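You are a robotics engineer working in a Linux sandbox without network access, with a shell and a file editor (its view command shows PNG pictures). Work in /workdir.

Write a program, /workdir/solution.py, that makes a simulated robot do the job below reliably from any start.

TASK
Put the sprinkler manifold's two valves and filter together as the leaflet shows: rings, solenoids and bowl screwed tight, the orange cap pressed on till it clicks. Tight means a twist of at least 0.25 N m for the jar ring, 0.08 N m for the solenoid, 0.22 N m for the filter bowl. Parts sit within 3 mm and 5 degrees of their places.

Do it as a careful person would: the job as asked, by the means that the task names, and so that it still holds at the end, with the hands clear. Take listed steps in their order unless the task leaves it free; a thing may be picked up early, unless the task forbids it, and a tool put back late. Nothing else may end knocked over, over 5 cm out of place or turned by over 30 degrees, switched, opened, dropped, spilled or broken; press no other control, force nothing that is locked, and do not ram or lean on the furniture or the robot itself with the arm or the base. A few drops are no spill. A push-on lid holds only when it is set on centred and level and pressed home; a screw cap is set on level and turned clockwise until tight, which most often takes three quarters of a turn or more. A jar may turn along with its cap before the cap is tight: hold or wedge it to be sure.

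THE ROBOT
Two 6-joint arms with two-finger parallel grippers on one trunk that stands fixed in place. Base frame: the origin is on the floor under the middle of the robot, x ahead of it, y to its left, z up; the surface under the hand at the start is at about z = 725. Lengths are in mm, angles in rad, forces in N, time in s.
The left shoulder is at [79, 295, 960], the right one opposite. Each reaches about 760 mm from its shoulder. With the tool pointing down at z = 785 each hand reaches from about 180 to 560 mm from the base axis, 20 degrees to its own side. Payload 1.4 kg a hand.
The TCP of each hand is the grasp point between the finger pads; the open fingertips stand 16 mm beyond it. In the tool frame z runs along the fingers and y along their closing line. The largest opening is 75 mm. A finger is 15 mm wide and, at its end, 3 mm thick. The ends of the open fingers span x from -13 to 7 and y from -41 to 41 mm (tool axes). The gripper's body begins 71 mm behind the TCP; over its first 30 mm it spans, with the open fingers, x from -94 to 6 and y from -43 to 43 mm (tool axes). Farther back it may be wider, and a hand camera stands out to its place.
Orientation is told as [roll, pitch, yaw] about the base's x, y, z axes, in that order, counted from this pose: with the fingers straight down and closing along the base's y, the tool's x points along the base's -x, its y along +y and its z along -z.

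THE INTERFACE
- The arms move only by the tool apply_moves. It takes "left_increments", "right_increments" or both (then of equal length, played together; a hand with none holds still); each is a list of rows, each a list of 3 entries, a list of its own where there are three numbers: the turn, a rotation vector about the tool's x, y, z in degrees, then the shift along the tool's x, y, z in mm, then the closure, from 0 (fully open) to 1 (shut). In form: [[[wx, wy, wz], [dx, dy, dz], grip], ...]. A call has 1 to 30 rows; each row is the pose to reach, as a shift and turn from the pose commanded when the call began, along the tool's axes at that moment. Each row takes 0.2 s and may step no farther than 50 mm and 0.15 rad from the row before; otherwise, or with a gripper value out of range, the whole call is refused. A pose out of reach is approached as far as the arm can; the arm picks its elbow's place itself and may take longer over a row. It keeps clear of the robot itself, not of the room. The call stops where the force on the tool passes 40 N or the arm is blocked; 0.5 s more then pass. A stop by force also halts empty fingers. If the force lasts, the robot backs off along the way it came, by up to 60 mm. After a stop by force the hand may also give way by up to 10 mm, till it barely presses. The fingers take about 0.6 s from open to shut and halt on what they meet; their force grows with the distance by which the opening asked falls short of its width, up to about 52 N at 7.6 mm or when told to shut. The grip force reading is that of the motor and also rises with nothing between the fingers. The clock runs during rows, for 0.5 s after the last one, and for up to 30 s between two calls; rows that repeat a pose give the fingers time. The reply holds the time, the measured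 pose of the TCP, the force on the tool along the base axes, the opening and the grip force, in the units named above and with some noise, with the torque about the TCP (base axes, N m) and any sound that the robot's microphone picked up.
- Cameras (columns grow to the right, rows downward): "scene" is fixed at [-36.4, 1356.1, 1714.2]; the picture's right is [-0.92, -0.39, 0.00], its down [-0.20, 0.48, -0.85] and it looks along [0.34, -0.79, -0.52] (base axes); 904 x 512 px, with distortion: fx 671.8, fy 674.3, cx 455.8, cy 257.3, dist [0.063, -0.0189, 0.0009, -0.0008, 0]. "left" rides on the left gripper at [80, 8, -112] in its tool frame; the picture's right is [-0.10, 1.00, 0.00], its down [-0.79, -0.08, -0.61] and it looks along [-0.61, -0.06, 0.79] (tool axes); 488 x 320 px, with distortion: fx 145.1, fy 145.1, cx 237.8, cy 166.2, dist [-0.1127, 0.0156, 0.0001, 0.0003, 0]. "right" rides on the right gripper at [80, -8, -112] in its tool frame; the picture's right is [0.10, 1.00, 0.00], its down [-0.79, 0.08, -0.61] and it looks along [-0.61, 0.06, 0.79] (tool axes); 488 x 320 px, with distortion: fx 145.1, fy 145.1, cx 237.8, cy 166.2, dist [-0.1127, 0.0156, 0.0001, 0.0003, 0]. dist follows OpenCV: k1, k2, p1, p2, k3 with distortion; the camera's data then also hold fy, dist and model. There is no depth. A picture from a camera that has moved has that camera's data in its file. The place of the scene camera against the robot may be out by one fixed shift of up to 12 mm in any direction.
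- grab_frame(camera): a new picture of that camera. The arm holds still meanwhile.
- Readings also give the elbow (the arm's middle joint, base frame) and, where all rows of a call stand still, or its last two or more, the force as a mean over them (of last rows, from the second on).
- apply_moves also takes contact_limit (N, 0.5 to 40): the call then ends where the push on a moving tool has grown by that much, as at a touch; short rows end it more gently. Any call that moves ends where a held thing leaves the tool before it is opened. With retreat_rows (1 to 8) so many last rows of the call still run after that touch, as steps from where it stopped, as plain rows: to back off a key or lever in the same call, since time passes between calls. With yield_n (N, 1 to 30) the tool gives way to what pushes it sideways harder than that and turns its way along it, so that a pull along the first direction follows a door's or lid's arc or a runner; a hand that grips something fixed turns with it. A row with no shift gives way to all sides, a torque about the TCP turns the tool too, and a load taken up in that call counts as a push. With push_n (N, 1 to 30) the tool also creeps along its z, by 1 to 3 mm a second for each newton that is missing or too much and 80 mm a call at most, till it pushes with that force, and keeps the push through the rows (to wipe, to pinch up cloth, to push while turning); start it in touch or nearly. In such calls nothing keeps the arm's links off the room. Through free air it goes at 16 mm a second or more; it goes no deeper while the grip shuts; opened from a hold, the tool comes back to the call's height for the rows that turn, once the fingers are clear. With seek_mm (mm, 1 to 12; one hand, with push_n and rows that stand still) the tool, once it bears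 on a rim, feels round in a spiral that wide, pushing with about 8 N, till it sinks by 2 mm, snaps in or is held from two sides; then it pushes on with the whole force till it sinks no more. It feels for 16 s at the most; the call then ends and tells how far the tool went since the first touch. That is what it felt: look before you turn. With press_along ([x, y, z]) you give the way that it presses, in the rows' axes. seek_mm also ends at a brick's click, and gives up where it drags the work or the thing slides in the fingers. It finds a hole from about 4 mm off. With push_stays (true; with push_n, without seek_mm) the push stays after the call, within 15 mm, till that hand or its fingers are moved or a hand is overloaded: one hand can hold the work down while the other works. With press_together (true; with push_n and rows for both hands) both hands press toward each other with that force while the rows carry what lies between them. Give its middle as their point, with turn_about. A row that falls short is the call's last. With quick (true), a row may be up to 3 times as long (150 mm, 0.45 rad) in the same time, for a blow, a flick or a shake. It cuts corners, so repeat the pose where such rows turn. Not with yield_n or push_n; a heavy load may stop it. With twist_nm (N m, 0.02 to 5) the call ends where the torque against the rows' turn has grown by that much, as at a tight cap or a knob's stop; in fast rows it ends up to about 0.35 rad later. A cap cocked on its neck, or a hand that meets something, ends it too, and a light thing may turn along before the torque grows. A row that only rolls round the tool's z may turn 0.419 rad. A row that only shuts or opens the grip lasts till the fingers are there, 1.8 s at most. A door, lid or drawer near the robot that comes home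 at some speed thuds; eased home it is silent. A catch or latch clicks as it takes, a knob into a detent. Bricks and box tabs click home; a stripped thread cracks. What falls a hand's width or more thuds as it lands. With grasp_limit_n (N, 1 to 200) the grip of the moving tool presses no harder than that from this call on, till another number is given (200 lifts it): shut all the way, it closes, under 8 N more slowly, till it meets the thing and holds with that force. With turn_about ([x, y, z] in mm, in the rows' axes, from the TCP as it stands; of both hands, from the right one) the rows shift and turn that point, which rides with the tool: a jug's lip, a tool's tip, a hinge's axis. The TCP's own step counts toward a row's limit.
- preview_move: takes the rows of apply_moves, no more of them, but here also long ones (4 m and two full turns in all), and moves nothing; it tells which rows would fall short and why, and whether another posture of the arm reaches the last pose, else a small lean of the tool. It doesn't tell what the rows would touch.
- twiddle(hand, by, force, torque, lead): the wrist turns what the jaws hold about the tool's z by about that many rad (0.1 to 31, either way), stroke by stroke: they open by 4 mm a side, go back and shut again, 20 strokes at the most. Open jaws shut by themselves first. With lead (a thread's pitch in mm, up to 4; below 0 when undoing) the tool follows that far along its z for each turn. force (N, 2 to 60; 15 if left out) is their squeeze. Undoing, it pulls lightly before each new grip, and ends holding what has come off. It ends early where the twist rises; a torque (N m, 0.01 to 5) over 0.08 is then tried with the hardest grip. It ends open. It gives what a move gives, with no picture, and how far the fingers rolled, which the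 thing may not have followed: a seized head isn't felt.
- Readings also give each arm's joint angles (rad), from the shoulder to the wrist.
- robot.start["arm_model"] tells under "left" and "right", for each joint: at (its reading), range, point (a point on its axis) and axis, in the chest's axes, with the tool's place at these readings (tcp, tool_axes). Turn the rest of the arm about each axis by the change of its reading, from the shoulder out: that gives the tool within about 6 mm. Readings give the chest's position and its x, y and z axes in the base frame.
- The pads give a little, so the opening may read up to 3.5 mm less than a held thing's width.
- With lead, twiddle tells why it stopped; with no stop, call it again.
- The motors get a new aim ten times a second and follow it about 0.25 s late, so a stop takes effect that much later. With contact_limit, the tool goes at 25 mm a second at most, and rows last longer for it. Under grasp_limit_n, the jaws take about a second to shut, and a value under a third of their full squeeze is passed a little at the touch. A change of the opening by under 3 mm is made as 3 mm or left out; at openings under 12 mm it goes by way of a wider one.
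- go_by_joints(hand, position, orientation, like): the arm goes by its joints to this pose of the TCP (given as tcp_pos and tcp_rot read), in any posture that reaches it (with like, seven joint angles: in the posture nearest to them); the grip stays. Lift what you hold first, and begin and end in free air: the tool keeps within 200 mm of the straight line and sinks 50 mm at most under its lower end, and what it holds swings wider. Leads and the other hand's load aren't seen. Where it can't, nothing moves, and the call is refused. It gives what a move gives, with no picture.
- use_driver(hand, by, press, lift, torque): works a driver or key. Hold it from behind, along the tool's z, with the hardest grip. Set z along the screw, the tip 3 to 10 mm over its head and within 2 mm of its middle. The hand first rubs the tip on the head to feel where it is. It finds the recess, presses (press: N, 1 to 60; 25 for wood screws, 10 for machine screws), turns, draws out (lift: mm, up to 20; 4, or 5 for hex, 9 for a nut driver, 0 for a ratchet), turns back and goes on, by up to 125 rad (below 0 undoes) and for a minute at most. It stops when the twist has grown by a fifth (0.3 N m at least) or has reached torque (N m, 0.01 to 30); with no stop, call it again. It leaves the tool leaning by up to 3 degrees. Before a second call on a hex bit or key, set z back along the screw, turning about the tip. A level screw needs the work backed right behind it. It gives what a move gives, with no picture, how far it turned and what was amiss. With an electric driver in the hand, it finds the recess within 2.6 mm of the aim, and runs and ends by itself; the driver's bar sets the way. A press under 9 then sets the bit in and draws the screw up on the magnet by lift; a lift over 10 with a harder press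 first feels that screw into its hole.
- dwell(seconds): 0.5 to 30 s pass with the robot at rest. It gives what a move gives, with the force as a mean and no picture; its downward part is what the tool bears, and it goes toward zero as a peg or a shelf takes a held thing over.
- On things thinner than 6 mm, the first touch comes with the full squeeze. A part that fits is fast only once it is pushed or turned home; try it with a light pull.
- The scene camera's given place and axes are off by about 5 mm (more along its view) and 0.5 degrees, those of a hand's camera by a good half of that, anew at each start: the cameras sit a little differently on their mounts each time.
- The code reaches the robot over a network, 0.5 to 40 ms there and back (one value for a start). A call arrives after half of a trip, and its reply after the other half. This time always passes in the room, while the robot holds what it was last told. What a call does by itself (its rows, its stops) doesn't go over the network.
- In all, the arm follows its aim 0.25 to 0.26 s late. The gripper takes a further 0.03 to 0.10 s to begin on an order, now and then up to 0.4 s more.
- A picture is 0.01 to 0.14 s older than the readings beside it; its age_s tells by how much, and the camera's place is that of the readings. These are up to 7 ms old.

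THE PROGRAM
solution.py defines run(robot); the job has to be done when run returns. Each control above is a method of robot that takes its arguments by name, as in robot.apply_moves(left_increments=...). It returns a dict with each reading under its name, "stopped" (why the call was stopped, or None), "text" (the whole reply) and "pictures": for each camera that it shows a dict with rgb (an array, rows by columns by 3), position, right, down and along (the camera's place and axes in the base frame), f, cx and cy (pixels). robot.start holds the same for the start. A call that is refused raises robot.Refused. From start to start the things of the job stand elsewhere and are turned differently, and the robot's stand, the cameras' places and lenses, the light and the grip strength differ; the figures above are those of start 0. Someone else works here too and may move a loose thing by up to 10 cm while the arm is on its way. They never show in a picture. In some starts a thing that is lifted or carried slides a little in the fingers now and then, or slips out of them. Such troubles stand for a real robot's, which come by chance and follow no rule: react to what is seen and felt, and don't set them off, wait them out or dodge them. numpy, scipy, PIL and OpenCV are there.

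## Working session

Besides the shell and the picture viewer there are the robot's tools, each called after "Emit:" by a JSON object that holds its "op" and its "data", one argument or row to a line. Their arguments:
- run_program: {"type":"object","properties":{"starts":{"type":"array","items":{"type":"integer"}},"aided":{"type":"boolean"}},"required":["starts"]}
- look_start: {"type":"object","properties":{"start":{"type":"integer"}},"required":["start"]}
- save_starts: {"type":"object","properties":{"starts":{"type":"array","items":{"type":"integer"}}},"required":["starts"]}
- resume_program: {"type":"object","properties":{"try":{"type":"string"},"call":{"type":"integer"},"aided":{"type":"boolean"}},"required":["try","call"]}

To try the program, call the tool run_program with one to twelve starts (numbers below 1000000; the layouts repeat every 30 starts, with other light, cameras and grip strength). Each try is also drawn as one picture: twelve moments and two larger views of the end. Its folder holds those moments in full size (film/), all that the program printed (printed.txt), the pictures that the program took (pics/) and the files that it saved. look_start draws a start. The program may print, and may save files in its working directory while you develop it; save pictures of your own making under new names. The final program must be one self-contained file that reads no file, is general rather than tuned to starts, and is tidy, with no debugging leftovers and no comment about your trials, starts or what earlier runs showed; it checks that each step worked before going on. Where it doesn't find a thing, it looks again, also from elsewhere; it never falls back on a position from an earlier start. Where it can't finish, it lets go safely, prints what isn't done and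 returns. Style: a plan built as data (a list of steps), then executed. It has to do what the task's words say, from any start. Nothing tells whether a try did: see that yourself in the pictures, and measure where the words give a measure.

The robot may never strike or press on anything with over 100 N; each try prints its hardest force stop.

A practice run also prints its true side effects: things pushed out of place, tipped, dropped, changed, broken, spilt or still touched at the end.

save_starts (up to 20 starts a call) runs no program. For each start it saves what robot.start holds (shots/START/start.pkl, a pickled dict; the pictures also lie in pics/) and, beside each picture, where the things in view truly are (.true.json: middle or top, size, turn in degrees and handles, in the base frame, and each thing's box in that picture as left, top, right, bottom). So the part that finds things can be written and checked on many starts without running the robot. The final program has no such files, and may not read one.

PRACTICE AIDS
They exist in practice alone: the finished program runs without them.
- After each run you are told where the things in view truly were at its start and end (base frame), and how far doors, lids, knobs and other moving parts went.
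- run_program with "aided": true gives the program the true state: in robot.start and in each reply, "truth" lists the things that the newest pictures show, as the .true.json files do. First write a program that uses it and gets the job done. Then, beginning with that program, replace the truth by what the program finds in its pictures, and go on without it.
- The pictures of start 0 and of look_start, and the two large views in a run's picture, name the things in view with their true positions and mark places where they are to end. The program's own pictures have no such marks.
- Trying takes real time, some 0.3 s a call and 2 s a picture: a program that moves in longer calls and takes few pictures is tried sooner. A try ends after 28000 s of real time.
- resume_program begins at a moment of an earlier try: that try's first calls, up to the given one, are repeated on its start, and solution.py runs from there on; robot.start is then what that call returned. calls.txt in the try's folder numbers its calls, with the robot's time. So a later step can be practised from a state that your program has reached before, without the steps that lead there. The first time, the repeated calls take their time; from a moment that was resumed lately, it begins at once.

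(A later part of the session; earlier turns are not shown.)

Emit:
{"op": "run_program", "data": {
  "starts": [0,2,3,4,7,8,11,20],
  "aided": true
}}

```text
start 0: the program ran to its end; ended at 1313 s after 736 calls; force stops 0; side effects: none; picture: runs/021_start0/film.png
truly, at the start (base frame, mm): diaphragm middle [408.0, 271.0, 738.0], turned -171.0 degrees; spring middle [407.0, 39.0, 734.0], turned 52.0 degrees; bonnet middle [580.0, 330.0, 760.0], turned -90.0 degrees; plunger middle [406.0, 100.0, 740.0], turned -96.0 degrees; diaphragm middle [473.0, 296.0, 750.0], turned -147.0 degrees; spring middle [432.0, 1.0, 734.0], turned 141.0 degrees; bonnet middle [580.0, 254.0, 760.0], turned -90.0 degrees; plunger middle [545.0, -107.0, 752.0], turned -152.0 degrees; gasket middle [582.0, -162.0, 747.0], turned -90.0 degrees; filter screen middle [552.0, -231.0, 772.0], turned 149.0 degrees; jar ring middle [701.0, 350.0, 746.0], turned 174.0 degrees; solenoid middle [413.0, 179.0, 738.0], turned -179.0 degrees; jar ring middle [678.0, 246.0, 746.0], turned -90.0 degrees; solenoid middle [390.0, -174.0, 738.0], turned -83.0 degrees; filter bowl middle [721.0, -233.0, 756.0], turned -18.0 degrees; flush cap middle [464.0, -208.0, 744.0], turned 41.0 degrees
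truly, at the end (base frame, mm): bonnet middle [629.0, -38.0, 807.0], turned -128.0 degrees; plunger middle [628.0, 48.0, 829.0], turned -107.0 degrees; bonnet middle [628.0, 48.0, 807.0], turned -103.0 degrees; plunger middle [628.0, -38.0, 829.0], turned -144.0 degrees; gasket middle [578.0, -163.0, 747.0], turned -90.0 degrees; filter screen middle [548.0, -232.0, 772.0], turned 149.0 degrees; jar ring middle [628.0, -38.0, 786.0], turned 131.0 degrees; solenoid middle [413.0, 179.0, 738.0], turned -179.0 degrees; jar ring middle [628.0, 48.0, 786.0], turned -116.0 degrees; solenoid middle [390.0, -174.0, 738.0], turned -83.0 degrees; filter bowl middle [716.0, -239.0, 756.0], turned -103.0 degrees; flush cap middle [460.0, -208.0, 744.0], turned 41.0 degrees; folded teal t-shirt middle [576.0, -427.0, 777.0], turned -90.0 degrees; folded teal t-shirt middle [580.0, -432.0, 756.0], turned -89.0 degrees; yellow towel middle [545.0, 542.0, 749.0], its own corners [[653.0, 532.0, 730.0], [606.0, 631.0, 730.0], [445.0, 590.0, 774.0], [503.0, 424.0, 747.0]], 23% lying open; folded teal t-shirt middle [583.0, -428.0, 735.0], turned -91.0 degrees
plunger, middle valve: the fingers missed the plunger
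plunger, right valve: the fingers missed the plunger
plunger, right valve: the fingers missed the plunger
plunger, right valve: the plunger has moved
plunger, right valve: the fingers missed the plunger
plunger, right valve: the fingers missed the plunger
plunger, right valve: the fingers missed the plunger
plunger, right valve: the fingers missed the plunger
plunger, right valve: the fingers missed the plunger
plunger, right valve: the plunger has moved
plunger, right valve: the fingers missed the plunger
plunger, right valve: the fingers missed the plunger
Given up: the fingers missed the plunger. Not done: plunger (right valve); solenoid (middle valve); solenoid (right valve); gasket (filter); filter screen (filter); filter bowl (filter); orange cap (filter)

start 2: the program ran to its end; ended at 610 s after 365 calls; force stops 0; side effects: none; picture: runs/021_start2/film.png
truly, at the start (base frame, mm): diaphragm middle [372.0, 44.0, 738.0], turned -166.0 degrees; spring middle [362.0, -118.0, 734.0], turned 92.0 degrees; bonnet middle [368.0, 177.0, 748.0], turned -8.0 degrees; plunger middle [421.0, -161.0, 752.0], turned -12.0 degrees; diaphragm middle [432.0, 121.0, 750.0], turned -100.0 degrees; spring middle [461.0, -180.0, 746.0], turned -103.0 degrees; bonnet middle [530.0, 104.0, 760.0], turned -90.0 degrees; plunger middle [385.0, -62.0, 740.0], turned -122.0 degrees; gasket middle [532.0, -312.0, 747.0], turned -90.0 degrees; filter screen middle [673.0, -405.0, 772.0], turned 24.0 degrees; jar ring middle [679.0, 179.0, 746.0], turned 146.0 degrees; solenoid middle [406.0, -118.0, 750.0], turned 59.0 degrees; jar ring middle [628.0, 96.0, 746.0], turned -90.0 degrees; solenoid middle [338.0, -292.0, 738.0], turned -154.0 degrees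; filter bowl middle [628.0, -340.0, 782.0], turned -90.0 degrees; flush cap middle [387.0, -227.0, 732.0], turned -118.0 degrees
truly, at the end (base frame, mm): diaphragm middle [587.0, -183.0, 786.0], turned 156.0 degrees; bonnet middle [280.0, 176.0, 748.0], turned -8.0 degrees; plunger middle [427.0, -159.0, 752.0], turned -12.0 degrees; spring middle [587.0, -182.0, 801.0], turned -137.0 degrees; bonnet middle [587.0, -97.0, 807.0], turned -110.0 degrees; plunger middle [385.0, -62.0, 740.0], turned -122.0 degrees; gasket middle [538.0, -310.0, 747.0], turned -90.0 degrees; filter screen middle [679.0, -403.0, 772.0], turned 24.0 degrees; jar ring middle [685.0, 181.0, 746.0], turned 146.0 degrees; solenoid middle [414.0, -117.0, 750.0], turned -24.0 degrees; jar ring middle [633.0, 98.0, 746.0], turned -90.0 degrees; solenoid middle [338.0, -292.0, 738.0], turned -154.0 degrees; filter bowl middle [634.0, -338.0, 782.0], turned -90.0 degrees; flush cap middle [387.0, -227.0, 732.0], turned -118.0 degrees; yellow towel middle [495.0, 392.0, 749.0], its own corners [[603.0, 382.0, 730.0], [556.0, 481.0, 730.0], [395.0, 440.0, 774.0], [453.0, 274.0, 747.0]], 23% lying open; black tray middle [520.0, 400.0, 740.0], turned -90.0 degrees
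bonnet, right valve: the bonnet has moved
Given up: the bonnet is not to be found. Not done: bonnet (right valve); jar ring (middle valve); jar ring (right valve); plunger (middle valve); plunger (right valve); solenoid (middle valve); solenoid (right valve); gasket (filter); filter screen (filter); filter bowl (filter); orange cap (filter)

start 3: the program ran to its end; ended at 353 s after 172 calls; force stops 0; side effects: none; picture: runs/021_start3/film.png
truly, at the start (base frame, mm): diaphragm middle [379.0, 219.0, 738.0], turned -36.0 degrees; spring middle [494.0, -141.0, 746.0], turned -97.0 degrees; bonnet middle [353.0, 134.0, 748.0], turned -159.0 degrees; plunger middle [348.0, -140.0, 740.0], turned 28.0 degrees; diaphragm middle [453.0, 223.0, 750.0], turned -179.0 degrees; spring middle [390.0, 43.0, 732.0], turned -90.0 degrees; bonnet middle [560.0, 154.0, 760.0], turned -94.0 degrees; plunger middle [366.0, -40.0, 740.0], turned 114.0 degrees; gasket middle [532.0, -262.0, 747.0], turned -90.0 degrees; filter screen middle [563.0, -320.0, 772.0], turned -150.0 degrees; jar ring middle [628.0, 232.0, 746.0], turned -90.0 degrees; solenoid middle [421.0, -125.0, 750.0], turned -163.0 degrees; jar ring middle [628.0, 146.0, 746.0], turned -90.0 degrees; solenoid middle [458.0, -300.0, 750.0], turned 0.0 degrees; filter bowl middle [654.0, -354.0, 759.0], turned -103.0 degrees; flush cap middle [367.0, -200.0, 732.0], turned -35.0 degrees
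truly, at the end (base frame, mm): diaphragm middle [379.0, 219.0, 738.0], turned -36.0 degrees; spring middle [494.0, -141.0, 746.0], turned -97.0 degrees; bonnet middle [353.0, 134.0, 748.0], turned -159.0 degrees; plunger middle [348.0, -140.0, 740.0], turned 28.0 degrees; diaphragm middle [581.0, -51.0, 786.0], turned 155.0 degrees; spring middle [390.0, 43.0, 732.0], turned -90.0 degrees; bonnet middle [560.0, 154.0, 760.0], turned -94.0 degrees; plunger middle [366.0, -40.0, 740.0], turned 114.0 degrees; gasket middle [532.0, -262.0, 747.0], turned -90.0 degrees; filter screen middle [563.0, -320.0, 772.0], turned -150.0 degrees; jar ring middle [628.0, 232.0, 746.0], turned -90.0 degrees; solenoid middle [420.0, -122.0, 750.0], turned 101.0 degrees; jar ring middle [628.0, 146.0, 746.0], turned -90.0 degrees; solenoid middle [459.0, -298.0, 750.0], turned 66.0 degrees; filter bowl middle [648.0, -353.0, 758.0], turned -170.0 degrees; flush cap middle [367.0, -200.0, 732.0], turned -35.0 degrees
diaphragm, right valve: the diaphragm has moved
diaphragm, right valve: the diaphragm has moved
diaphragm, right valve: the diaphragm has moved
diaphragm, right valve: the diaphragm has moved
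diaphragm, right valve: the diaphragm has moved
diaphragm, right valve: the diaphragm has moved
diaphragm, right valve: the diaphragm has moved
diaphragm, right valve: the diaphragm has moved
diaphragm, right valve: the diaphragm has moved
diaphragm, right valve: the diaphragm has moved
diaphragm, right valve: the diaphragm has moved
diaphragm, right valve: the diaphragm has moved
Given up: the diaphragm has moved. Not done: diaphragm (right valve); spring (middle valve); spring (right valve); bonnet (middle valve); bonnet (right valve); jar ring (middle valve); jar ring (right valve); plunger (middle valve); plunger (right valve); solenoid (middle valve); solenoid (right valve); gasket (filter); filter screen (filter); filter bowl (filter); orange cap (filter)

start 4: the program ran to its end; ended at 542 s after 309 calls; force stops 0; side effects: none; picture: runs/021_start4/film.png
truly, at the start (base frame, mm): diaphragm middle [386.0, 131.0, 740.0], turned 83.0 degrees; spring middle [381.0, -140.0, 734.0], turned -122.0 degrees; bonnet middle [368.0, 200.0, 748.0], turned 1.0 degrees; plunger middle [492.0, -221.0, 752.0], turned 2.0 degrees; diaphragm middle [547.0, 199.0, 750.0], turned 124.0 degrees; spring middle [381.0, -16.0, 734.0], turned 101.0 degrees; bonnet middle [554.0, 123.0, 760.0], turned 125.0 degrees; plunger middle [367.0, -74.0, 740.0], turned -9.0 degrees; gasket middle [532.0, -312.0, 747.0], turned -90.0 degrees; filter screen middle [490.0, -381.0, 772.0], turned -171.0 degrees; jar ring middle [628.0, 182.0, 746.0], turned -90.0 degrees; solenoid middle [379.0, -162.0, 741.0], turned 114.0 degrees; jar ring middle [628.0, 96.0, 746.0], turned -90.0 degrees; solenoid middle [379.0, -242.0, 738.0], turned 167.0 degrees; filter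 bowl middle [647.0, -400.0, 759.0], turned -107.0 degrees; flush cap middle [347.0, -312.0, 732.0], turned 110.0 degrees
truly, at the end (base frame, mm): diaphragm middle [581.0, -185.0, 786.0], turned 51.0 degrees; spring middle [338.0, -84.0, 732.0], turned -106.0 degrees; bonnet middle [368.0, 200.0, 748.0], turned 1.0 degrees; plunger middle [492.0, -221.0, 752.0], turned 2.0 degrees; diaphragm middle [581.0, -99.0, 786.0], turned 45.0 degrees; spring middle [581.0, -99.0, 801.0], turned 92.0 degrees; bonnet middle [554.0, 123.0, 760.0], turned 125.0 degrees; plunger middle [367.0, -74.0, 740.0], turned -9.0 degrees; gasket middle [532.0, -312.0, 747.0], turned -90.0 degrees; filter screen middle [490.0, -381.0, 772.0], turned -171.0 degrees; jar ring middle [628.0, 182.0, 746.0], turned -90.0 degrees; solenoid middle [379.0, -163.0, 741.0], turned 114.0 degrees; jar ring middle [628.0, 96.0, 746.0], turned -90.0 degrees; solenoid middle [379.0, -242.0, 738.0], turned 167.0 degrees; filter bowl middle [642.0, -399.0, 758.0], turned -174.0 degrees; flush cap middle [347.0, -312.0, 732.0], turned 110.0 degrees
spring, right valve: a move is out of reach
spring, right valve: the spring has moved
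spring, right valve: the fingers missed the spring
spring, right valve: the fingers missed the spring
spring, right valve: it found no way there; nothing moved
spring, right valve: it found no way there; nothing moved
spring, right valve: it found no way there; nothing moved
spring, right valve: it found no way there; nothing moved
spring, right valve: it found no way there; nothing moved
spring, right valve: it found no way there; nothing moved
spring, right valve: it found no way there; nothing moved
spring, right valve: it found no way there; nothing moved
Given up: it found no way there; nothing moved. Not done: spring (right valve); bonnet (middle valve); bonnet (right valve); jar ring (middle valve); jar ring (right valve); plunger (middle valve); plunger (right valve); solenoid (middle valve); solenoid (right valve); gasket (filter); filter screen (filter); filter bowl (filter); orange cap (filter)

start 7: the program ran to its end; ended at 1783 s after 1025 calls; force stops 1, the hardest at 42 N; side effects: none; picture: runs/021_start7/film.png
truly, at the start (base frame, mm): diaphragm middle [372.0, 209.0, 738.0], turned 92.0 degrees; spring middle [352.0, 110.0, 734.0], turned -113.0 degrees; bonnet middle [530.0, 330.0, 760.0], turned -90.0 degrees; plunger middle [474.0, -33.0, 752.0], turned 59.0 degrees; diaphragm middle [343.0, 284.0, 738.0], turned 17.0 degrees; spring middle [501.0, -33.0, 746.0], turned 110.0 degrees; bonnet middle [530.0, 254.0, 760.0], turned -90.0 degrees; plunger middle [502.0, -108.0, 752.0], turned -171.0 degrees; gasket middle [532.0, -162.0, 747.0], turned -90.0 degrees; filter screen middle [491.0, -237.0, 772.0], turned -27.0 degrees; jar ring middle [632.0, 364.0, 746.0], turned -73.0 degrees; solenoid middle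 [371.0, 80.0, 738.0], turned 179.0 degrees; jar ring middle [628.0, 246.0, 746.0], turned -90.0 degrees; solenoid middle [434.0, -69.0, 750.0], turned -62.0 degrees; filter bowl middle [614.0, -187.0, 759.0], turned 72.0 degrees; flush cap middle [420.0, -287.0, 737.0], turned 3.0 degrees
truly, at the end (base frame, mm): bonnet middle [564.0, -45.0, 807.0], turned -116.0 degrees; bonnet middle [566.0, 41.0, 807.0], turned -115.0 degrees; gasket middle [568.0, 127.0, 776.0], turned -87.0 degrees; filter screen middle [625.0, 119.0, 785.0], turned -157.0 degrees; jar ring middle [564.0, -45.0, 786.0], turned -160.0 degrees; solenoid middle [566.0, 41.0, 848.0], turned -100.0 degrees; jar ring middle [566.0, 41.0, 786.0], turned -149.0 degrees; solenoid middle [564.0, -45.0, 848.0], turned -124.0 degrees; filter bowl middle [678.0, 113.0, 764.0], turned -74.0 degrees; flush cap middle [420.0, -287.0, 737.0], turned 2.0 degrees; sprinkler manifold middle [571.0, 41.0, 762.0], turned -91.0 degrees; manifold board middle [526.0, 43.0, 738.0], turned -92.0 degrees; manifold leaflet middle [806.0, 50.0, 858.0], turned -90.0 degrees; folded teal t-shirt middle [526.0, -427.0, 777.0], turned -90.0 degrees; folded teal t-shirt middle [530.0, -432.0, 756.0], turned -89.0 degrees; folded teal t-shirt middle [533.0, -428.0, 735.0], turned -91.0 degrees
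filter bowl, filter: a move is out of reach
filter bowl, filter: a move is out of reach
filter bowl, filter: a move is out of reach
filter bowl, filter: a move is out of reach
filter bowl, filter: a move is out of reach
filter bowl, filter: a move is out of reach
filter bowl, filter: a move is out of reach
filter bowl, filter: a move is out of reach
filter bowl, filter: a move is out of reach
filter bowl, filter: a move is out of reach
filter bowl, filter: a move is out of reach
Given up: a move is out of reach. Not done: filter bowl (filter); orange cap (filter)

start 8: the program ran to its end; ended at 1333 s after 751 calls; force stops 0; side effects: none; picture: runs/021_start8/film.png
truly, at the start (base frame, mm): diaphragm middle [416.0, 299.0, 738.0], turned 155.0 degrees; spring middle [455.0, -43.0, 746.0], turned -108.0 degrees; bonnet middle [421.0, 194.0, 748.0], turned -147.0 degrees; plunger middle [423.0, 124.0, 729.0], turned 67.0 degrees; diaphragm middle [521.0, 291.0, 750.0], turned 167.0 degrees; spring middle [392.0, 93.0, 734.0], turned 77.0 degrees; bonnet middle [580.0, 254.0, 760.0], turned -90.0 degrees; plunger middle [467.0, 6.0, 752.0], turned -14.0 degrees; gasket middle [582.0, -162.0, 747.0], turned -90.0 degrees; filter screen middle [745.0, -228.0, 760.0], turned -129.0 degrees; jar ring middle [531.0, 366.0, 746.0], turned 7.0 degrees; solenoid middle [537.0, -83.0, 750.0], turned -14.0 degrees; jar ring middle [678.0, 246.0, 746.0], turned -90.0 degrees; solenoid middle [458.0, -232.0, 750.0], turned -90.0 degrees; filter bowl middle [618.0, -256.0, 756.0], turned -164.0 degrees; flush cap middle [507.0, -152.0, 744.0], turned 127.0 degrees
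truly, at the end (base frame, mm): bonnet middle [627.0, 49.0, 807.0], turned -162.0 degrees; plunger middle [626.0, -38.0, 829.0], turned 12.0 degrees; bonnet middle [626.0, -38.0, 807.0], turned -122.0 degrees; plunger middle [627.0, 49.0, 829.0], turned -3.0 degrees; gasket middle [577.0, -163.0, 747.0], turned -90.0 degrees; filter screen middle [745.0, -228.0, 760.0], turned -129.0 degrees; jar ring middle [626.0, -37.0, 786.0], turned -77.0 degrees; solenoid middle [276.0, -230.0, 738.0], turned 1.0 degrees; jar ring middle [627.0, 49.0, 786.0], turned -120.0 degrees; solenoid middle [453.0, -233.0, 750.0], turned -90.0 degrees; filter bowl middle [612.0, -257.0, 756.0], turned -164.0 degrees; flush cap middle [502.0, -152.0, 744.0], turned 127.0 degrees; yellow towel middle [544.0, 542.0, 749.0], its own corners [[653.0, 533.0, 730.0], [606.0, 631.0, 730.0], [445.0, 590.0, 774.0], [502.0, 424.0, 747.0]], 23% lying open; black tray middle [570.0, 550.0, 740.0], turned -90.0 degrees; manifold board middle [586.0, 49.0, 738.0], turned -90.0 degrees; sprinkler manifold middle [632.0, 49.0, 762.0], turned -90.0 degrees
plunger, middle valve: the plunger has moved
plunger, right valve: no way to take the plunger
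plunger, right valve: no way to take the plunger
plunger, right valve: no way to take the plunger
plunger, right valve: no way to take the plunger
plunger, right valve: no way to take the plunger
plunger, right valve: no way to take the plunger
plunger, right valve: no way to take the plunger
plunger, right valve: no way to take the plunger
plunger, right valve: the fingers missed the plunger
plunger, right valve: the fingers missed the plunger
solenoid, middle valve: it found no way there; nothing moved
solenoid, middle valve: it found no way there; nothing moved
solenoid, middle valve: it found no way there; nothing moved
solenoid, middle valve: it found no way there; nothing moved
solenoid, middle valve: it found no way there; nothing moved
solenoid, middle valve: it found no way there; nothing moved
solenoid, middle valve: it found no way there; nothing moved
solenoid, middle valve: it found no way there; nothing moved
solenoid, middle valve: it found no way there; nothing moved
solenoid, middle valve: it found no way there; nothing moved
solenoid, middle valve: it found no way there; nothing moved
Given up: it found no way there; nothing moved. Not done: solenoid (middle valve); solenoid (right valve); gasket (filter); filter screen (filter); filter bowl (filter); orange cap (filter)

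start 11: the program ran to its end; ended at 1184 s after 694 calls; force stops 0; side effects: none; picture: runs/021_start11/film.png
truly, at the start (base frame, mm): diaphragm middle [389.0, 330.0, 745.0], turned -161.0 degrees; spring middle [413.0, 146.0, 746.0], turned -55.0 degrees; bonnet middle [511.0, 340.0, 760.0], turned -117.0 degrees; plunger middle [366.0, 49.0, 740.0], turned 93.0 degrees; diaphragm middle [369.0, 262.0, 738.0], turned -121.0 degrees; spring middle [382.0, 77.0, 734.0], turned 165.0 degrees; bonnet middle [548.0, 264.0, 760.0], turned -115.0 degrees; plunger middle [368.0, 1.0, 740.0], turned -60.0 degrees; gasket middle [532.0, -162.0, 747.0], turned -90.0 degrees; filter screen middle [484.0, -240.0, 772.0], turned 28.0 degrees; jar ring middle [641.0, 333.0, 746.0], turned -144.0 degrees; solenoid middle [480.0, -41.0, 750.0], turned -67.0 degrees; jar ring middle [628.0, 246.0, 746.0], turned -90.0 degrees; solenoid middle [362.0, -221.0, 738.0], turned -83.0 degrees; filter bowl middle [638.0, -268.0, 756.0], turned -23.0 degrees; flush cap middle [346.0, -111.0, 732.0], turned -155.0 degrees
truly, at the end (base frame, mm): bonnet middle [558.0, -41.0, 807.0], turned -160.0 degrees; plunger middle [558.0, -41.0, 829.0], turned 72.0 degrees; bonnet middle [562.0, 45.0, 807.0], turned -130.0 degrees; gasket middle [506.0, -165.0, 747.0], turned -92.0 degrees; filter screen middle [456.0, -241.0, 772.0], turned 26.0 degrees; jar ring middle [558.0, -41.0, 786.0], turned -168.0 degrees; solenoid middle [271.0, -182.0, 738.0], turned -48.0 degrees; jar ring middle [562.0, 45.0, 786.0], turned -117.0 degrees; solenoid middle [562.0, 45.0, 848.0], turned 157.0 degrees; filter bowl middle [614.0, -271.0, 756.0], turned -17.0 degrees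; flush cap middle [346.0, -111.0, 732.0], turned -155.0 degrees; yellow towel middle [494.0, 542.0, 749.0], its own corners [[603.0, 533.0, 730.0], [556.0, 631.0, 730.0], [395.0, 590.0, 774.0], [452.0, 424.0, 747.0]], 23% lying open; manifold board middle [522.0, 46.0, 738.0], turned -92.0 degrees; black tray middle [520.0, 550.0, 740.0], turned -90.0 degrees; sprinkler manifold middle [567.0, 45.0, 762.0], turned -92.0 degrees; folded teal t-shirt middle [526.0, -427.0, 777.0], turned -90.0 degrees
plunger, middle valve: the plunger has moved
solenoid, right valve: it found no way there; nothing moved
solenoid, right valve: it found no way there; nothing moved
solenoid, right valve: it found no way there; nothing moved
solenoid, right valve: it found no way there; nothing moved
solenoid, right valve: it found no way there; nothing moved
solenoid, right valve: it found no way there; nothing moved
solenoid, right valve: it found no way there; nothing moved
solenoid, right valve: it found no way there; nothing moved
solenoid, right valve: it found no way there; nothing moved
solenoid, right valve: it found no way there; nothing moved
solenoid, right valve: it found no way there; nothing moved
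Given up: it found no way there; nothing moved. Not done: solenoid (right valve); gasket (filter); filter screen (filter); filter bowl (filter); orange cap (filter)

start 20: the program ran to its end; ended at 360 s after 175 calls; force stops 0; side effects: none; picture: runs/021_start20/film.png
truly, at the start (base frame, mm): diaphragm middle [461.0, 256.0, 750.0], turned -3.0 degrees; spring middle [375.0, 130.0, 732.0], turned 91.0 degrees; bonnet middle [436.0, 336.0, 760.0], turned 93.0 degrees; plunger middle [387.0, 148.0, 740.0], turned 8.0 degrees; diaphragm middle [373.0, 288.0, 738.0], turned -84.0 degrees; spring middle [344.0, 83.0, 734.0], turned 43.0 degrees; bonnet middle [530.0, 254.0, 760.0], turned -90.0 degrees; plunger middle [415.0, 174.0, 752.0], turned 166.0 degrees; gasket middle [532.0, -162.0, 747.0], turned -90.0 degrees; filter screen middle [477.0, -259.0, 772.0], turned 29.0 degrees; jar ring middle [645.0, 363.0, 746.0], turned -173.0 degrees; solenoid middle [346.0, 27.0, 738.0], turned 172.0 degrees; jar ring middle [628.0, 246.0, 746.0], turned -90.0 degrees; solenoid middle [335.0, -167.0, 738.0], turned -99.0 degrees; filter bowl middle [623.0, -217.0, 759.0], turned 9.0 degrees; flush cap middle [366.0, -239.0, 732.0], turned 127.0 degrees
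truly, at the end (base frame, mm): diaphragm middle [581.0, 49.0, 786.0], turned -24.0 degrees; spring middle [375.0, 130.0, 732.0], turned 91.0 degrees; bonnet middle [436.0, 336.0, 760.0], turned 93.0 degrees; plunger middle [387.0, 148.0, 740.0], turned 8.0 degrees; diaphragm middle [373.0, 288.0, 738.0], turned -83.0 degrees; spring middle [344.0, 83.0, 734.0], turned 43.0 degrees; bonnet middle [530.0, 254.0, 760.0], turned -90.0 degrees; plunger middle [415.0, 174.0, 752.0], turned 166.0 degrees; gasket middle [532.0, -162.0, 747.0], turned -90.0 degrees; filter screen middle [477.0, -259.0, 772.0], turned 29.0 degrees; jar ring middle [645.0, 363.0, 746.0], turned -173.0 degrees; solenoid middle [346.0, 27.0, 738.0], turned 172.0 degrees; jar ring middle [628.0, 246.0, 746.0], turned -90.0 degrees; solenoid middle [335.0, -167.0, 738.0], turned -99.0 degrees; filter bowl middle [623.0, -215.0, 759.0], turned 61.0 degrees; flush cap middle [366.0, -239.0, 732.0], turned 127.0 degrees
diaphragm, right valve: the diaphragm has moved
diaphragm, right valve: the diaphragm has moved
diaphragm, right valve: the diaphragm has moved
diaphragm, right valve: the diaphragm has moved
diaphragm, right valve: the diaphragm has moved
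diaphragm, right valve: the diaphragm has moved
diaphragm, right valve: the diaphragm has moved
diaphragm, right valve: the diaphragm has moved
diaphragm, right valve: the diaphragm has moved
diaphragm, right valve: the diaphragm has moved
diaphragm, right valve: the diaphragm has moved
diaphragm, right valve: the diaphragm has moved
Given up: the diaphragm has moved. Not done: diaphragm (right valve); spring (middle valve); spring (right valve); bonnet (middle valve); bonnet (right valve); jar ring (middle valve); jar ring (right valve); plunger (middle valve); plunger (right valve); solenoid (middle valve); solenoid (right valve); gasket (filter); filter screen (filter); filter bowl (filter); orange cap (filter)
```

```bash
cd /workdir; cat src/c_model.py src/e_arm.py
```

```text
# ---------------------------------------------------------------- the bench and the parts

WOOD, CLOTH, PLATE, CLEAT = (185, 150, 100), (105, 125, 102), (62, 66, 76), (160, 112, 68)
HOUSING, PIPE, LABEL, PEG = (42, 46, 42), (205, 203, 198), (175, 170, 160), (150, 112, 70)
RED, WHITE, GREY, GREEN = (165, 52, 42), (200, 200, 195), (105, 108, 112), (42, 100, 55)
BLACK, YELLOW, MESH, ORANGE = (36, 36, 36), (200, 165, 25), (120, 106, 76), (205, 95, 25)
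BLUE, STEEL, HOLE, RUST = (40, 75, 145), (165, 165, 162), (14, 14, 14), (125, 52, 8)
SHADE, MIRROR = (50, 52, 55), (np.nan,) * 3

# The board's frame has its origin in the middle of its top; the manifold's frame is the same
# when it stands midway between its cleats.
BOARD_TOP, BOARD_HALF, BOARD_THICK = 737, (140, 325), 12
PORTS = {"middle valve": (40, 0), "right valve": (40, -86), "filter": (40, 86)}
PEGS = [(-92, 128, 4.7, 6.2), (-92, 80, 4.7, 6.2), (-92, -87.8, 4.1, 13.5),
        (-92, -149.8, 4.1, 13.5), (-8, -286.2, 9.1, 9)]
GASKET_STAND = (-8, -212, 8)


def board_bodies():
    (x, y), here = BOARD_HALF, frame()
    bodies = [(Box((-x, x), (-y, y), (-BOARD_THICK, 0), WOOD, (40, 90, 1)), here),
              (Box((-23.8, -13), (-30, 30), (0, 5.8), CLEAT, (4, 14, 2)), here)]
    bodies += [(Box((15.3, 75.3), (123 * s, 133.8 * s), (0, 5.8), CLEAT, (14, 4, 2)), here)
               for s in (1, -1)]
    bodies += [(Lathe([(r, 0, PEG), (r, h), (0, h)], 12, 2), shift(x, y)) for x, y, r, h in PEGS]
    socket = Lathe([(8.3, 0, PEG), (8.3, 8.3), (4.1, 8.3, (50, 35, 20)), (4.1, 0), (0, 0)], 16, 2)
    stand = Lathe([(22.5, 0, PEG), (22.5, 8), (19.8, 8), (19.8, 12, CLEAT), (0, 12)], 24, 1)
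    return bodies + [(socket, shift(-92, 22)), (socket, shift(-92, -26)),
                     (stand, shift(*GASKET_STAND[:2]))]


VALVE = Lathe([(24.8, 5, HOUSING), (24.8, 50), (21.4, 50), (21.4, 43), (15.4, 43, HOLE), (15.4, 30),
               (8.8, 30), (8.8, 34.8, (130, 130, 128)), (4.6, 34.8, HOLE), (0, 34.8)])
FILTER_HEAD = Lathe([(20.1, 5, HOUSING), (20.1, 33), (24.4, 33), (24.4, 37), (20.1, 37), (20.1, 50),
                     (13.1, 50, HOLE), (13.1, 20), (0, 20)])
MOUTHS = {name: (FILTER_HEAD if name == "filter" else VALVE, shift(*place)) for name, place in PORTS.items()}


def manifold_bodies():
    outlet = Lathe([(0, 0, HOUSING), (14, 0), (14, 11), (12.5, 11), (12.5, 75)], 24)
    pipe = [(0, -109, PIPE), (16, -109)]
    for start in (-64.4, 21.6):
        pipe += [(16, start), (12.6, start), (12.6, start + 42.8), (16, start + 42.8)]
    pipe = Lathe(pipe + [(16, 107.7), (0, 107.7)], 20, 8)
    bodies = [(Box((-12, 102), (-122, 122), (0, 5), PLATE, (25, 50, 1)), frame()),
              (pipe, frame(turn(X, -90 * DEG), (86.3, 0, 21)))]
    for name, (x, y) in PORTS.items():
        bodies += [MOUTHS[name],
                   (outlet, frame(turn(Y, 90 * DEG), (-9.7, y, 21))),
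                   (Box((-6.6, 2.2), (y - 35.2, y - 16.6), (5, 5.2), LABEL, (4, 6, 1)), frame())]
    return bodies


BOARD, MANIFOLD = board_bodies(), manifold_bodies()
TABLE = [(Box((-350, 330), (-600, 600), (-60, -BOARD_THICK), CLOTH), frame())]
# Room that is left to the leaflet behind the board and to the tray and the cloths beside it.
SURROUNDINGS = [(Box((0, 30), (-245, 260), (0, 320)), frame(turn(Y, 15 * DEG), (148, 0, -12))),
                (Box((-200, 200), (345, 650), (-12, 35)), frame()),
                (Box((-200, 300), (-650, -385), (-12, 20)), frame()),
                (Box((-136, 108), (-590, -372), (-12, 50)), frame())]


@dataclass(eq=False)
class Kind:
    """A kind of part. Its frame has the origin at its foot and z along its axis."""
    name: str
    count: int
    shape: Lathe
    bands: tuple                # where it may be held: (radius, from z, to z)
    squeeze: float              # N
    reversible: bool = False    # both ends are alike
    soft: bool = False

    @property
    def length(self):
        return 2 * self.shape.middle[2]

    @property
    def radius(self):
        return self.shape.corners[:, 0].max()


DIAPHRAGM = Kind("diaphragm", 2, Lathe([
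    (0, 0, WHITE), (9, 0), (9, 8, RED), (20.9, 8), (20.9, 11), (9.6, 11, WHITE), (9.6, 19.3),
    (4.55, 19.3), (4.55, 26), (0, 26)]), ((9.6, 11, 19.3),), 15)
SPRING = Kind("spring", 2, Lathe([
    (5.3, 0, STEEL), (6.8, 0), (6.8, 18), (5.3, 18), (5.3, 0)], 24), ((6.8, 0, 18),), 12, True)
BONNET = Kind("bonnet", 2, Lathe([
    (0, 20, SHADE), (13, 20), (13, 0, GREY), (20.9, 0), (20.9, 6), (16.3, 6), (16.3, 28.3),
    (12.4, 28.3), (12.4, 46), (8.2, 46, SHADE), (8.2, 37, HOLE), (0, 37)]),
    ((16.3, 6, 28.3), (12.4, 28.3, 46)), 30)
RING = Kind("jar ring", 2, Lathe([
    (25.3, 0, GREEN), (29.4, 0), (29.4, 17.5), (16.9, 17.5), (16.9, 15, (20, 45, 25)), (25.3, 15),
    (25.3, 0)]), ((29.4, 0, 17.5),), 28)
PLUNGER = Kind("plunger", 2, Lathe([
    (0, 0, STEEL), (3, 0), (4, 1, MIRROR), (4, 29, STEEL), (3, 30), (0, 30)], 16),
    ((4, 1, 29),), 45, True)
SOLENOID = Kind("solenoid", 2, Lathe([
    (0, 6, HOLE), (4.4, 6), (4.4, 0, BLACK), (7.4, 0), (7.4, 8.5), (12.55, 8.5),
    (12.55, 20.4, YELLOW), (12.55, 37, BLACK), (12.55, 46), (0, 46)], 32), ((12.55, 8.5, 46),), 25)
GASKET = Kind("gasket", 1, Lathe([
    (20.5, 0, BLUE), (25.1, 0), (25.1, 3.8), (20.5, 3.8), (20.5, 0)]), (), 15, True, True)
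SCREEN = Kind("filter screen", 1, Lathe([
    (9.9, 0, YELLOW), (12.65, 0), (12.65, 7), (12.3, 7, MESH), (12.3, 63, YELLOW), (12.65, 63),
    (12.65, 70), (9.9, 70, SHADE), (9.9, 0)], 32, 8), ((12.65, 0, 70),), 30, True)
BOWL = Kind("filter bowl", 1, Lathe([
    (0, 70, HOLE), (16, 70), (16, 15), (21, 15), (21, 0, BLACK), (24.1, 0), (24.1, 17.8), (18.9, 17.8),
    (18.9, 78), (15, 80), (7.5, 80), (7.5, 91), (0, 91)], 40, 8), ((18.9, 17.8, 78),), 40)
CAP = Kind("orange cap", 1, Lathe([
    (0, 12, RUST), (7.8, 12), (7.8, 0, ORANGE), (11.8, 0), (11.8, 15), (0, 15)], 32),
    ((11.8, 0, 15),), 35)
KINDS = [RING, DIAPHRAGM, CAP, GASKET, BONNET, BOWL, SOLENOID, SCREEN, SPRING, PLUNGER]     # the plainest first


@dataclass(eq=False)
class Part:
    kind: Kind
    pose: np.ndarray
    port: str = None            # where it is fitted
    tight: bool = False
    views: list = field(default_factory=list)   # pictures of it where it lies now

    @property
    def body(self):
        return self.kind.shape, self.pose

    @property
    def middle(self):
        return carry(self.pose, self.kind.shape.middle)

    @property
    def axis(self):
        return self.pose[:3, 2]
# ---------------------------------------------------------------- the arms

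SIDES = {"left": 1, "right": -1}
FINGERS_DOWN = np.diag([-1., 1, -1])
# Each joint: where it sits on the link before, its axis and its angle at a reading of zero.
LINKS = [((0, 0, 0), Z, 0), ((20, 0, 0), Y, 0), ((0, 0, 264), Y, -np.pi / 2),
         ((245, 0, 60), Y, -np.pi / 2), ((0, 0, -74), X, 0), ((0, 0, 0), Z, 0)]
FLANGE = frame(FINGERS_DOWN, (-44, 0, -166.3))
MASSES = [(1, (0, 0, 132), 1.4), (2, (120, 0, 50), 1.), (3, (20, 0, -50), .45),
          (4, (0, 0, -30), .4), (5, (-5, 0, -80), .7)]
LOWEST = np.array([-2.5, -1.535, .55, -1.535, -1.535, -2.059])
HIGHEST = np.array([2.5, 2.059, 3.054, 1.535, 1.535, 2.059])
STIFFNESS = np.array([500, 350, 500, 25, 12, 30])      # N m/rad
FULL_OPENING = 75
# A finger along the tool's z: (z, its edge toward -x, its thickness). Its other edge is at x = 6.5.
FINGER = np.array([(-58, -75, 22.6), (-48, -65, 22.6), (-32, -48.5, 15.1), (-12, -30, 6.5),
                   (2, -16.5, 3.9), (16, -6, 2)])
# The fingers' and the motor's outline as the hand's camera sees it: (x, y from the pad, z).
FINGER_OUTLINE = [[(-52.7, 2.5, -36.2), (-34.1, 1.2, -16.2), (-17.8, -.1, .8), (-5.3, -.4, 12.8)],
                  [(7, 1.8, 13.3), (6.9, 3.9, 1.8), (6.7, 6.5, -12.2), (6.5, 15.1, -32.2),
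                   (6.5, 22.6, -50.2), (7.9, 22.6, -62.2)]]
MOTOR_OUTLINE = [(-43.4, 28.9, -97.2), (-39.9, 27.9, -132.2)]
FINGER_SHAPES = [Box((-75, 7), (0, 24 * s), (-60, 15), BLACK, slopes=[((-.72, 0, .69), 15.5), ((0, .95 * s, .3), 7)])
                 for s in (1, -1)]
PALM = [(Box((-94, 8), (-48, 48), (-90, -58), BLACK), frame()),
        (Lathe([(0, -270, BLACK), (31, -270), (31, -84), (0, -84)]), shift(-44)),
        (Box((0, 106), (-24, 24), (-160, -118), BLACK), frame())]


def link_frames(angles, shoulder):
    """The frames of the six links and of the tool."""
    frames = [shoulder]
    for i, (place, axis, zero) in enumerate(LINKS):
        frames.append(frames[-1] @ frame(turn(axis, angles[..., i] + zero), place))
    return frames[1:] + [frames[-1] @ FLANGE]


def joint_angles(tool, shoulder):
    """The angles that put the tool at a pose; NaN out of reach."""
    wrist = inverse(shoulder) @ tool @ inverse(FLANGE)
    x, y, z = np.moveaxis(wrist[..., :3, 3], -1, 0)
    swing = np.arctan2(y, x)
    rest = turn(Z, -swing) @ wrist[..., :3, :3]
    pitch = np.arctan2(rest[..., 0, 2], rest[..., 2, 2])
    out, up = np.hypot(x, y) - 20 + 74 * np.sin(pitch), z + 74 * np.cos(pitch)
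    upper, lower = 264, np.hypot(245, 60)
    cosine = (out ** 2 + up ** 2 - upper ** 2 - lower ** 2) / (2 * upper * lower)
    bend = np.where(abs(cosine) < 1, np.arccos(np.clip(cosine, -1, 1)), np.nan)
    lift = np.arctan2(out, up) - np.arctan2(lower * np.sin(bend), upper + lower * cosine)
    elbow = bend + np.arctan2(60, 245)
    return np.stack([swing, lift, elbow, (pitch - lift - elbow + 2 * np.pi) % (2 * np.pi) - np.pi,
                     np.arcsin(np.clip(-rest[..., 1, 2], -1, 1)),
                     np.arctan2(rest[..., 1, 0], rest[..., 1, 1])], -1)


def gravity_torques(angles):
    frames = link_frames(np.nan_to_num(angles), frame())
    torques = np.zeros(np.shape(angles))
    for link, place, mass in MASSES:
        centre = (frames[link] @ np.r_[place, 1])[..., :3]
        for j in range(1, link + 1):
            lever, axis = centre - frames[j][..., :3, 3], frames[j][..., :3, :3] @ LINKS[j][1]
            torques[..., j] += 9.81e-3 * mass * (lever[..., 0] * axis[..., 1] - lever[..., 1] * axis[..., 0])
    return torques


def slack(angles):
    """The least distance of the joints from their limits; -1 out of reach."""
    return np.nan_to_num(np.minimum(angles - LOWEST, HIGHEST - angles).min(-1), nan=-1)


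def tool_pose(place, heading=0., tilt=0.):
    """The fingers point down, then are tilted up toward the heading."""
    return frame(turn(Z, heading) @ turn(Y, -np.asarray(tilt)) @ FINGERS_DOWN, place)


def finger_balls(opening):
    """Balls (x, y, z, radius) that stand for the two fingers."""
    balls = []
    for z in (14.8, 10, 4, -3, -11, -20, -30, -41, -52):
        edge, thick = (np.interp(z, FINGER[:, 0], FINGER[:, i]) for i in (1, 2))
        radius = min(thick / 2, 4)
        count = int((6.5 - edge) / (radius + 5)) + 2
        for x, y in product(np.linspace(edge + radius, 6.5 - radius, count), {radius, thick - radius}):
            balls += [(x, s * (opening / 2 + y), z, radius) for s in (1, -1)]
    return np.array(balls)


def hand_balls(opening):
    """Balls for the fingers, the palm, the motor, the camera and its bracket."""
    palm = np.stack(grid(np.linspace(-86, -2, 7), np.linspace(-40, 40, 6), (-76, -95), [9]), 1)
    motor = np.stack(grid([-44], [0], (-115, -140, -166), [36]), 1)
    camera = np.stack(grid((76, 88, 100), (-18, -6, 6, 18), (-110, -122, -134), [6]), 1)
    bracket = np.stack(grid((0, 20, 40, 60), [0], [-135], [17]), 1)
    return np.vstack([finger_balls(opening), palm, motor, camera, bracket])


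class Calibration:
    """Where a hand's camera truly is, given the joints' readings: a Kalman filter over the errors
    of the shoulder's place, of the joints' zeros, their sag and their play, and of the camera's seat."""
    BASE, ZERO, SAG, PLAY, SEAT = (slice(i, i + 6) for i in range(0, 30, 6))

    def __init__(self, shoulder, mount):
        self.shoulder, self.mount = shoulder, mount
        self.sigma = np.r_[[.8 * DEG] * 3, 18, 18, 5, [1.7 * DEG] * 6, np.array([.01, .3, .3, .6, .6, .6]) * DEG,
                           np.array([.07, .08, .1, .2, .2, .15]) * DEG, [.4 * DEG] * 3, 2, 2, 3.5]
        self.state, self.covariance = np.zeros(30), np.diag(self.sigma ** 2)

    def ends(self, state):
        return self.shoulder @ twist(state[..., self.BASE]), twist(state[..., self.SEAT]) @ self.mount

    def bent(self, angles, state):
        angles = angles + state[..., self.ZERO] + state[..., self.PLAY]
        return angles + state[..., self.SAG] * gravity_torques(angles)

    def camera(self, angles, state=None):
        state = self.state if state is None else state
        shoulder, seat = self.ends(state)
        return link_frames(self.bent(angles, state), shoulder)[-1] @ seat

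    def angles(self, camera):
        """The readings at which the camera is at a pose."""
        shoulder, seat = self.ends(self.state)
        true = joint_angles(camera @ inverse(seat), shoulder)
        return true - self.state[self.ZERO] - self.state[self.PLAY] - self.state[self.SAG] * gravity_torques(true)

    def travel(self, change):
        """What was known of the joints' play fades as they move."""
        kept = np.ones(30)
        kept[self.PLAY] = np.exp(-abs(change) / .05 - norm(change) / .5)
        self.state *= kept
        self.covariance = self.covariance * np.outer(kept, kept) + np.diag((1 - kept ** 2) * self.sigma ** 2)

    def loosen(self, play):
        """The board may have slid on the table."""
        self.covariance[self.BASE, self.BASE] += spread((0, 0, play / 600), (play, play, 0))

    def slopes(self, angles):
        """How the camera twists about its own place with each error."""
        here, steps = self.camera(angles), self.sigma * 1e-3
        there = self.camera(angles, self.state + np.diag(steps))
        return np.c_[rotvec(there[:, :3, :3] @ here[:3, :3].T), there[:, :3, 3] - here[:3, 3]].T / steps

    def doubt(self, angles):
        slopes = self.slopes(angles)
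        return slopes @ self.covariance @ slopes.T

    def learn(self, angles, camera, noise):
        before = self.state
        for _ in range(3):
            here, slopes = self.camera(angles), self.slopes(angles)
            gain = self.covariance @ slopes.T @ np.linalg.inv(slopes @ self.covariance @ slopes.T + noise)
            miss = untwist(camera @ inverse(here), here[:3, 3]) + slopes @ (self.state - before)
            self.state = before + gain @ miss
        covariance = self.covariance - gain @ slopes @ self.covariance
        self.covariance = (covariance + covariance.T) / 2


class Arm:
    """One arm, moved in true poses of its tool."""

    def __init__(self, robot, hand):
        self.robot, self.hand, self.side = robot, hand, SIDES[hand]
        self.shoulder = shift(*np.add(robot.start["chest position"], (60, 300 * self.side, 0)))
        self.reply = robot.start
        self.command = self.reading
        self.readings = joint_angles(self.reading, self.shoulder)
        self.mount = inverse(self.reading) @ View(robot.start["pictures"][hand]).pose
        self.calibration = Calibration(self.shoulder, self.mount)
        self.closure, self.adrift = 0., True
        self.part = self.width = None   # what is held, and the opening with which
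        self.hold = self.taken = None   # the held part's pose in the tool's frame, as seen and as gripped

    def __getitem__(self, name):
        return self.reply[f"{self.hand}_{name}"]

    @property
    def reading(self):
        return frame(Rotation.from_euler("xyz", self["tcp_rot"]).as_matrix() @ FINGERS_DOWN, self["tcp_pos"])

    @property
    def pose(self):
        return self.tool_at(self.readings)

    @property
    def aim(self):
        return self.tool_at(joint_angles(self.command, self.shoulder))

    def tool_at(self, angles):
        return self.calibration.camera(angles) @ inverse(self.mount)

    def angles_for(self, tool):
        return self.calibration.angles(tool @ self.mount)

    def bodies(self, tool):
        half = self["opening"] / 2
        return placed(tool, PALM + [(shape, shift(y=s * half)) for shape, s in zip(FINGER_SHAPES, (1, -1))])

    def link_balls(self, angles):
        """Centres of balls of about 40 mm radius along the arm, from the elbow to the wrist."""
        frames = link_frames(angles, self.shoulder)
        return np.concatenate([carry(frames[2], [(x, 0, 55) for x in range(0, 250, 49)]),
                               carry(frames[3], [(20, 0, -40), (40, 0, -74)])], -2)

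    def take_in(self, reply):
        self.reply = reply
        angles = joint_angles(self.reading, self.shoulder)
        self.calibration.travel(angles - self.readings)
        self.readings = angles

    def go_by_joints(self, command):
        """The only move that sets the commanded pose outright."""
        orientation = Rotation.from_matrix(command[:3, :3] @ FINGERS_DOWN).as_euler("xyz")
        self.take_in(self.robot.go_by_joints(hand=self.hand, position=command[:3, 3].tolist(),
                                             orientation=orientation.tolist()))
        self.command, self.adrift = command, False

    def play(self, commands, **options):
        """Run through poses as the robot reads them; tell whether the arm got to the end."""
        for first in range(0, len(commands), 30):
            steps = inverse(self.command) @ commands[first:first + 30]
            rows = [[(rotvec(s[:3, :3]) / DEG).tolist(), s[:3, 3].tolist(), self.closure] for s in steps]
            self.take_in(self.robot.apply_moves(**{self.hand + "_increments": rows}, **options))
            stopped = self.reply["stopped"] or ""
            stopped and note("stopped", self.hand, stopped)  #dbg
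            self.command = self.reading if stopped else commands[first + len(steps) - 1]
            if self.part and (self["opening"] < self.width / 3 or "left the tool" in stopped):
                part, self.part = self.part, None
                part.pose = self.pose @ self.hold
                raise Slipped(f"the {part.kind.name} slipped out of the fingers")
            if stopped:
                return False
        return True

    def follow(self, path, pace=30, **options):
        """Run along a list of joint readings, at most pace mm a row, starting and ending gently."""
        pace = np.repeat(np.broadcast_to(pace, len(path)), 12)
        path = np.vstack([joint_angles(self.command, self.shoulder), path])
        if slack(path[1:]).min() < -.03 or np.isnan(path).any():
            raise Trouble("a move is out of reach")
        share = np.linspace(0, len(path) - 1, len(pace) + 1)
        path = np.stack([np.interp(share, np.arange(len(path)), a) for a in path.T], 1)
        poses = link_frames(path, self.shoulder)[-1]
        turns = norm(rotvec(poses[1:, :3, :3] @ np.swapaxes(poses[:-1, :3, :3], 1, 2)))
        rows = np.r_[0, np.cumsum(np.maximum(norm(np.diff(poses[:, :3, 3], axis=0)) / pace, turns / .11) + 1e-6)]
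        speeds = np.ones(int(rows[-1]) + 2)
        speeds[[0, -1]] = .5
        marks = np.cumsum(speeds) / speeds.sum() * rows[-1]
        angles = np.stack([np.interp(marks, rows, a) for a in path.T], 1)
        return self.play(link_frames(angles, self.shoulder)[-1], **options)

    def through(self, tools, **options):
        """Run through true poses, one a row unless they are far apart."""
        angles = self.angles_for(np.asarray(tools))
        if slack(angles).min() < -.03:
            raise Trouble("a move is out of reach")
        commands = [self.command]
        for command in link_frames(angles, self.shoulder)[-1]:
            step = untwist(command @ inverse(commands[-1]), commands[-1][:3, 3])
            commands.extend(between(commands[-1], command, int(max(norm(step[:3]) / .145, norm(step[3:]) / 40)) + 1))
        return self.play(np.array(commands[1:]), **options)

    def straight(self, tool, pace=10, **options):
        start = self.aim
        count = int(norm(tool[:3, 3] - start[:3, 3]) / 10) + 2
        return self.follow(self.angles_for(between(start, tool, count)), pace, **options)

    def give(self, angles, point, force):
        """How far the soft joints give when the hand pushes on a point with a force."""
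        frames = link_frames(angles, self.shoulder)
        torques = [f[:3, :3] @ link[1] @ np.cross(point - f[:3, 3], force) for f, link in zip(frames, LINKS)]
        return np.array(torques) / 1000 / STIFFNESS

    def set_opening(self, opening):
        self.closure = float(np.clip(1 - opening / FULL_OPENING, 0, 1))
        self.play(np.array([self.command]))

    def squeeze(self, force, down_to=0):
        self.closure = 1 - down_to / FULL_OPENING
        self.play(np.array([self.command] * 2), grasp_limit_n=force)

    def find_fingers(self, views):
        """Measure the camera's place on the hand by the outline of the open fingers."""
        lines = [np.add(line, (0, FULL_OPENING / 2, 0)) for line in FINGER_OUTLINE] + [np.array(MOTOR_OUTLINE)]
        share = np.linspace(.12, .88, 7)[:, None]
        sides = [(a * [1, s, 1], b * [1, s, 1])[::s] for line in lines for a, b in zip(line, line[1:]) for s in (1, -1)]
        points = np.vstack([a + share * (b - a) for a, b in sides])
        directions = np.repeat([unit(b - a) for a, b in sides], len(share), 0)
        colours = np.repeat([[(28, 28, 28)], [(110, 110, 100)]], len(points), 1).astype(float)
        motion = frame()
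        for reach in (8, 5, 3):
            found = [Edges(v, carry(v.pose @ inverse(self.mount) @ motion, points),
                           directions @ (v.pose @ inverse(self.mount))[:3, :3].T,
                           np.full(len(points), 3.), reach, colours) for v in views]
            slopes = np.vstack([e.slopes(e.view.eye) @ np.kron(np.eye(2), e.view.pose[:3, :3]) for e in found])
            in_camera = inverse(self.mount) @ motion @ self.mount
            x, _, share_found = fit_edges(found, slopes, untwist(inverse(in_camera), np.zeros(3)),
                                          spread(.3 * DEG, 2.5) * len(views) ** -1, reach)
            motion = self.mount @ twist(x) @ in_camera @ inverse(self.mount)
        note("fingers", self.hand, untwist(motion, np.zeros(3)) * ([57] * 3 + [1] * 3), share_found)  #dbg
        self.mount = inverse(motion) @ self.mount
```

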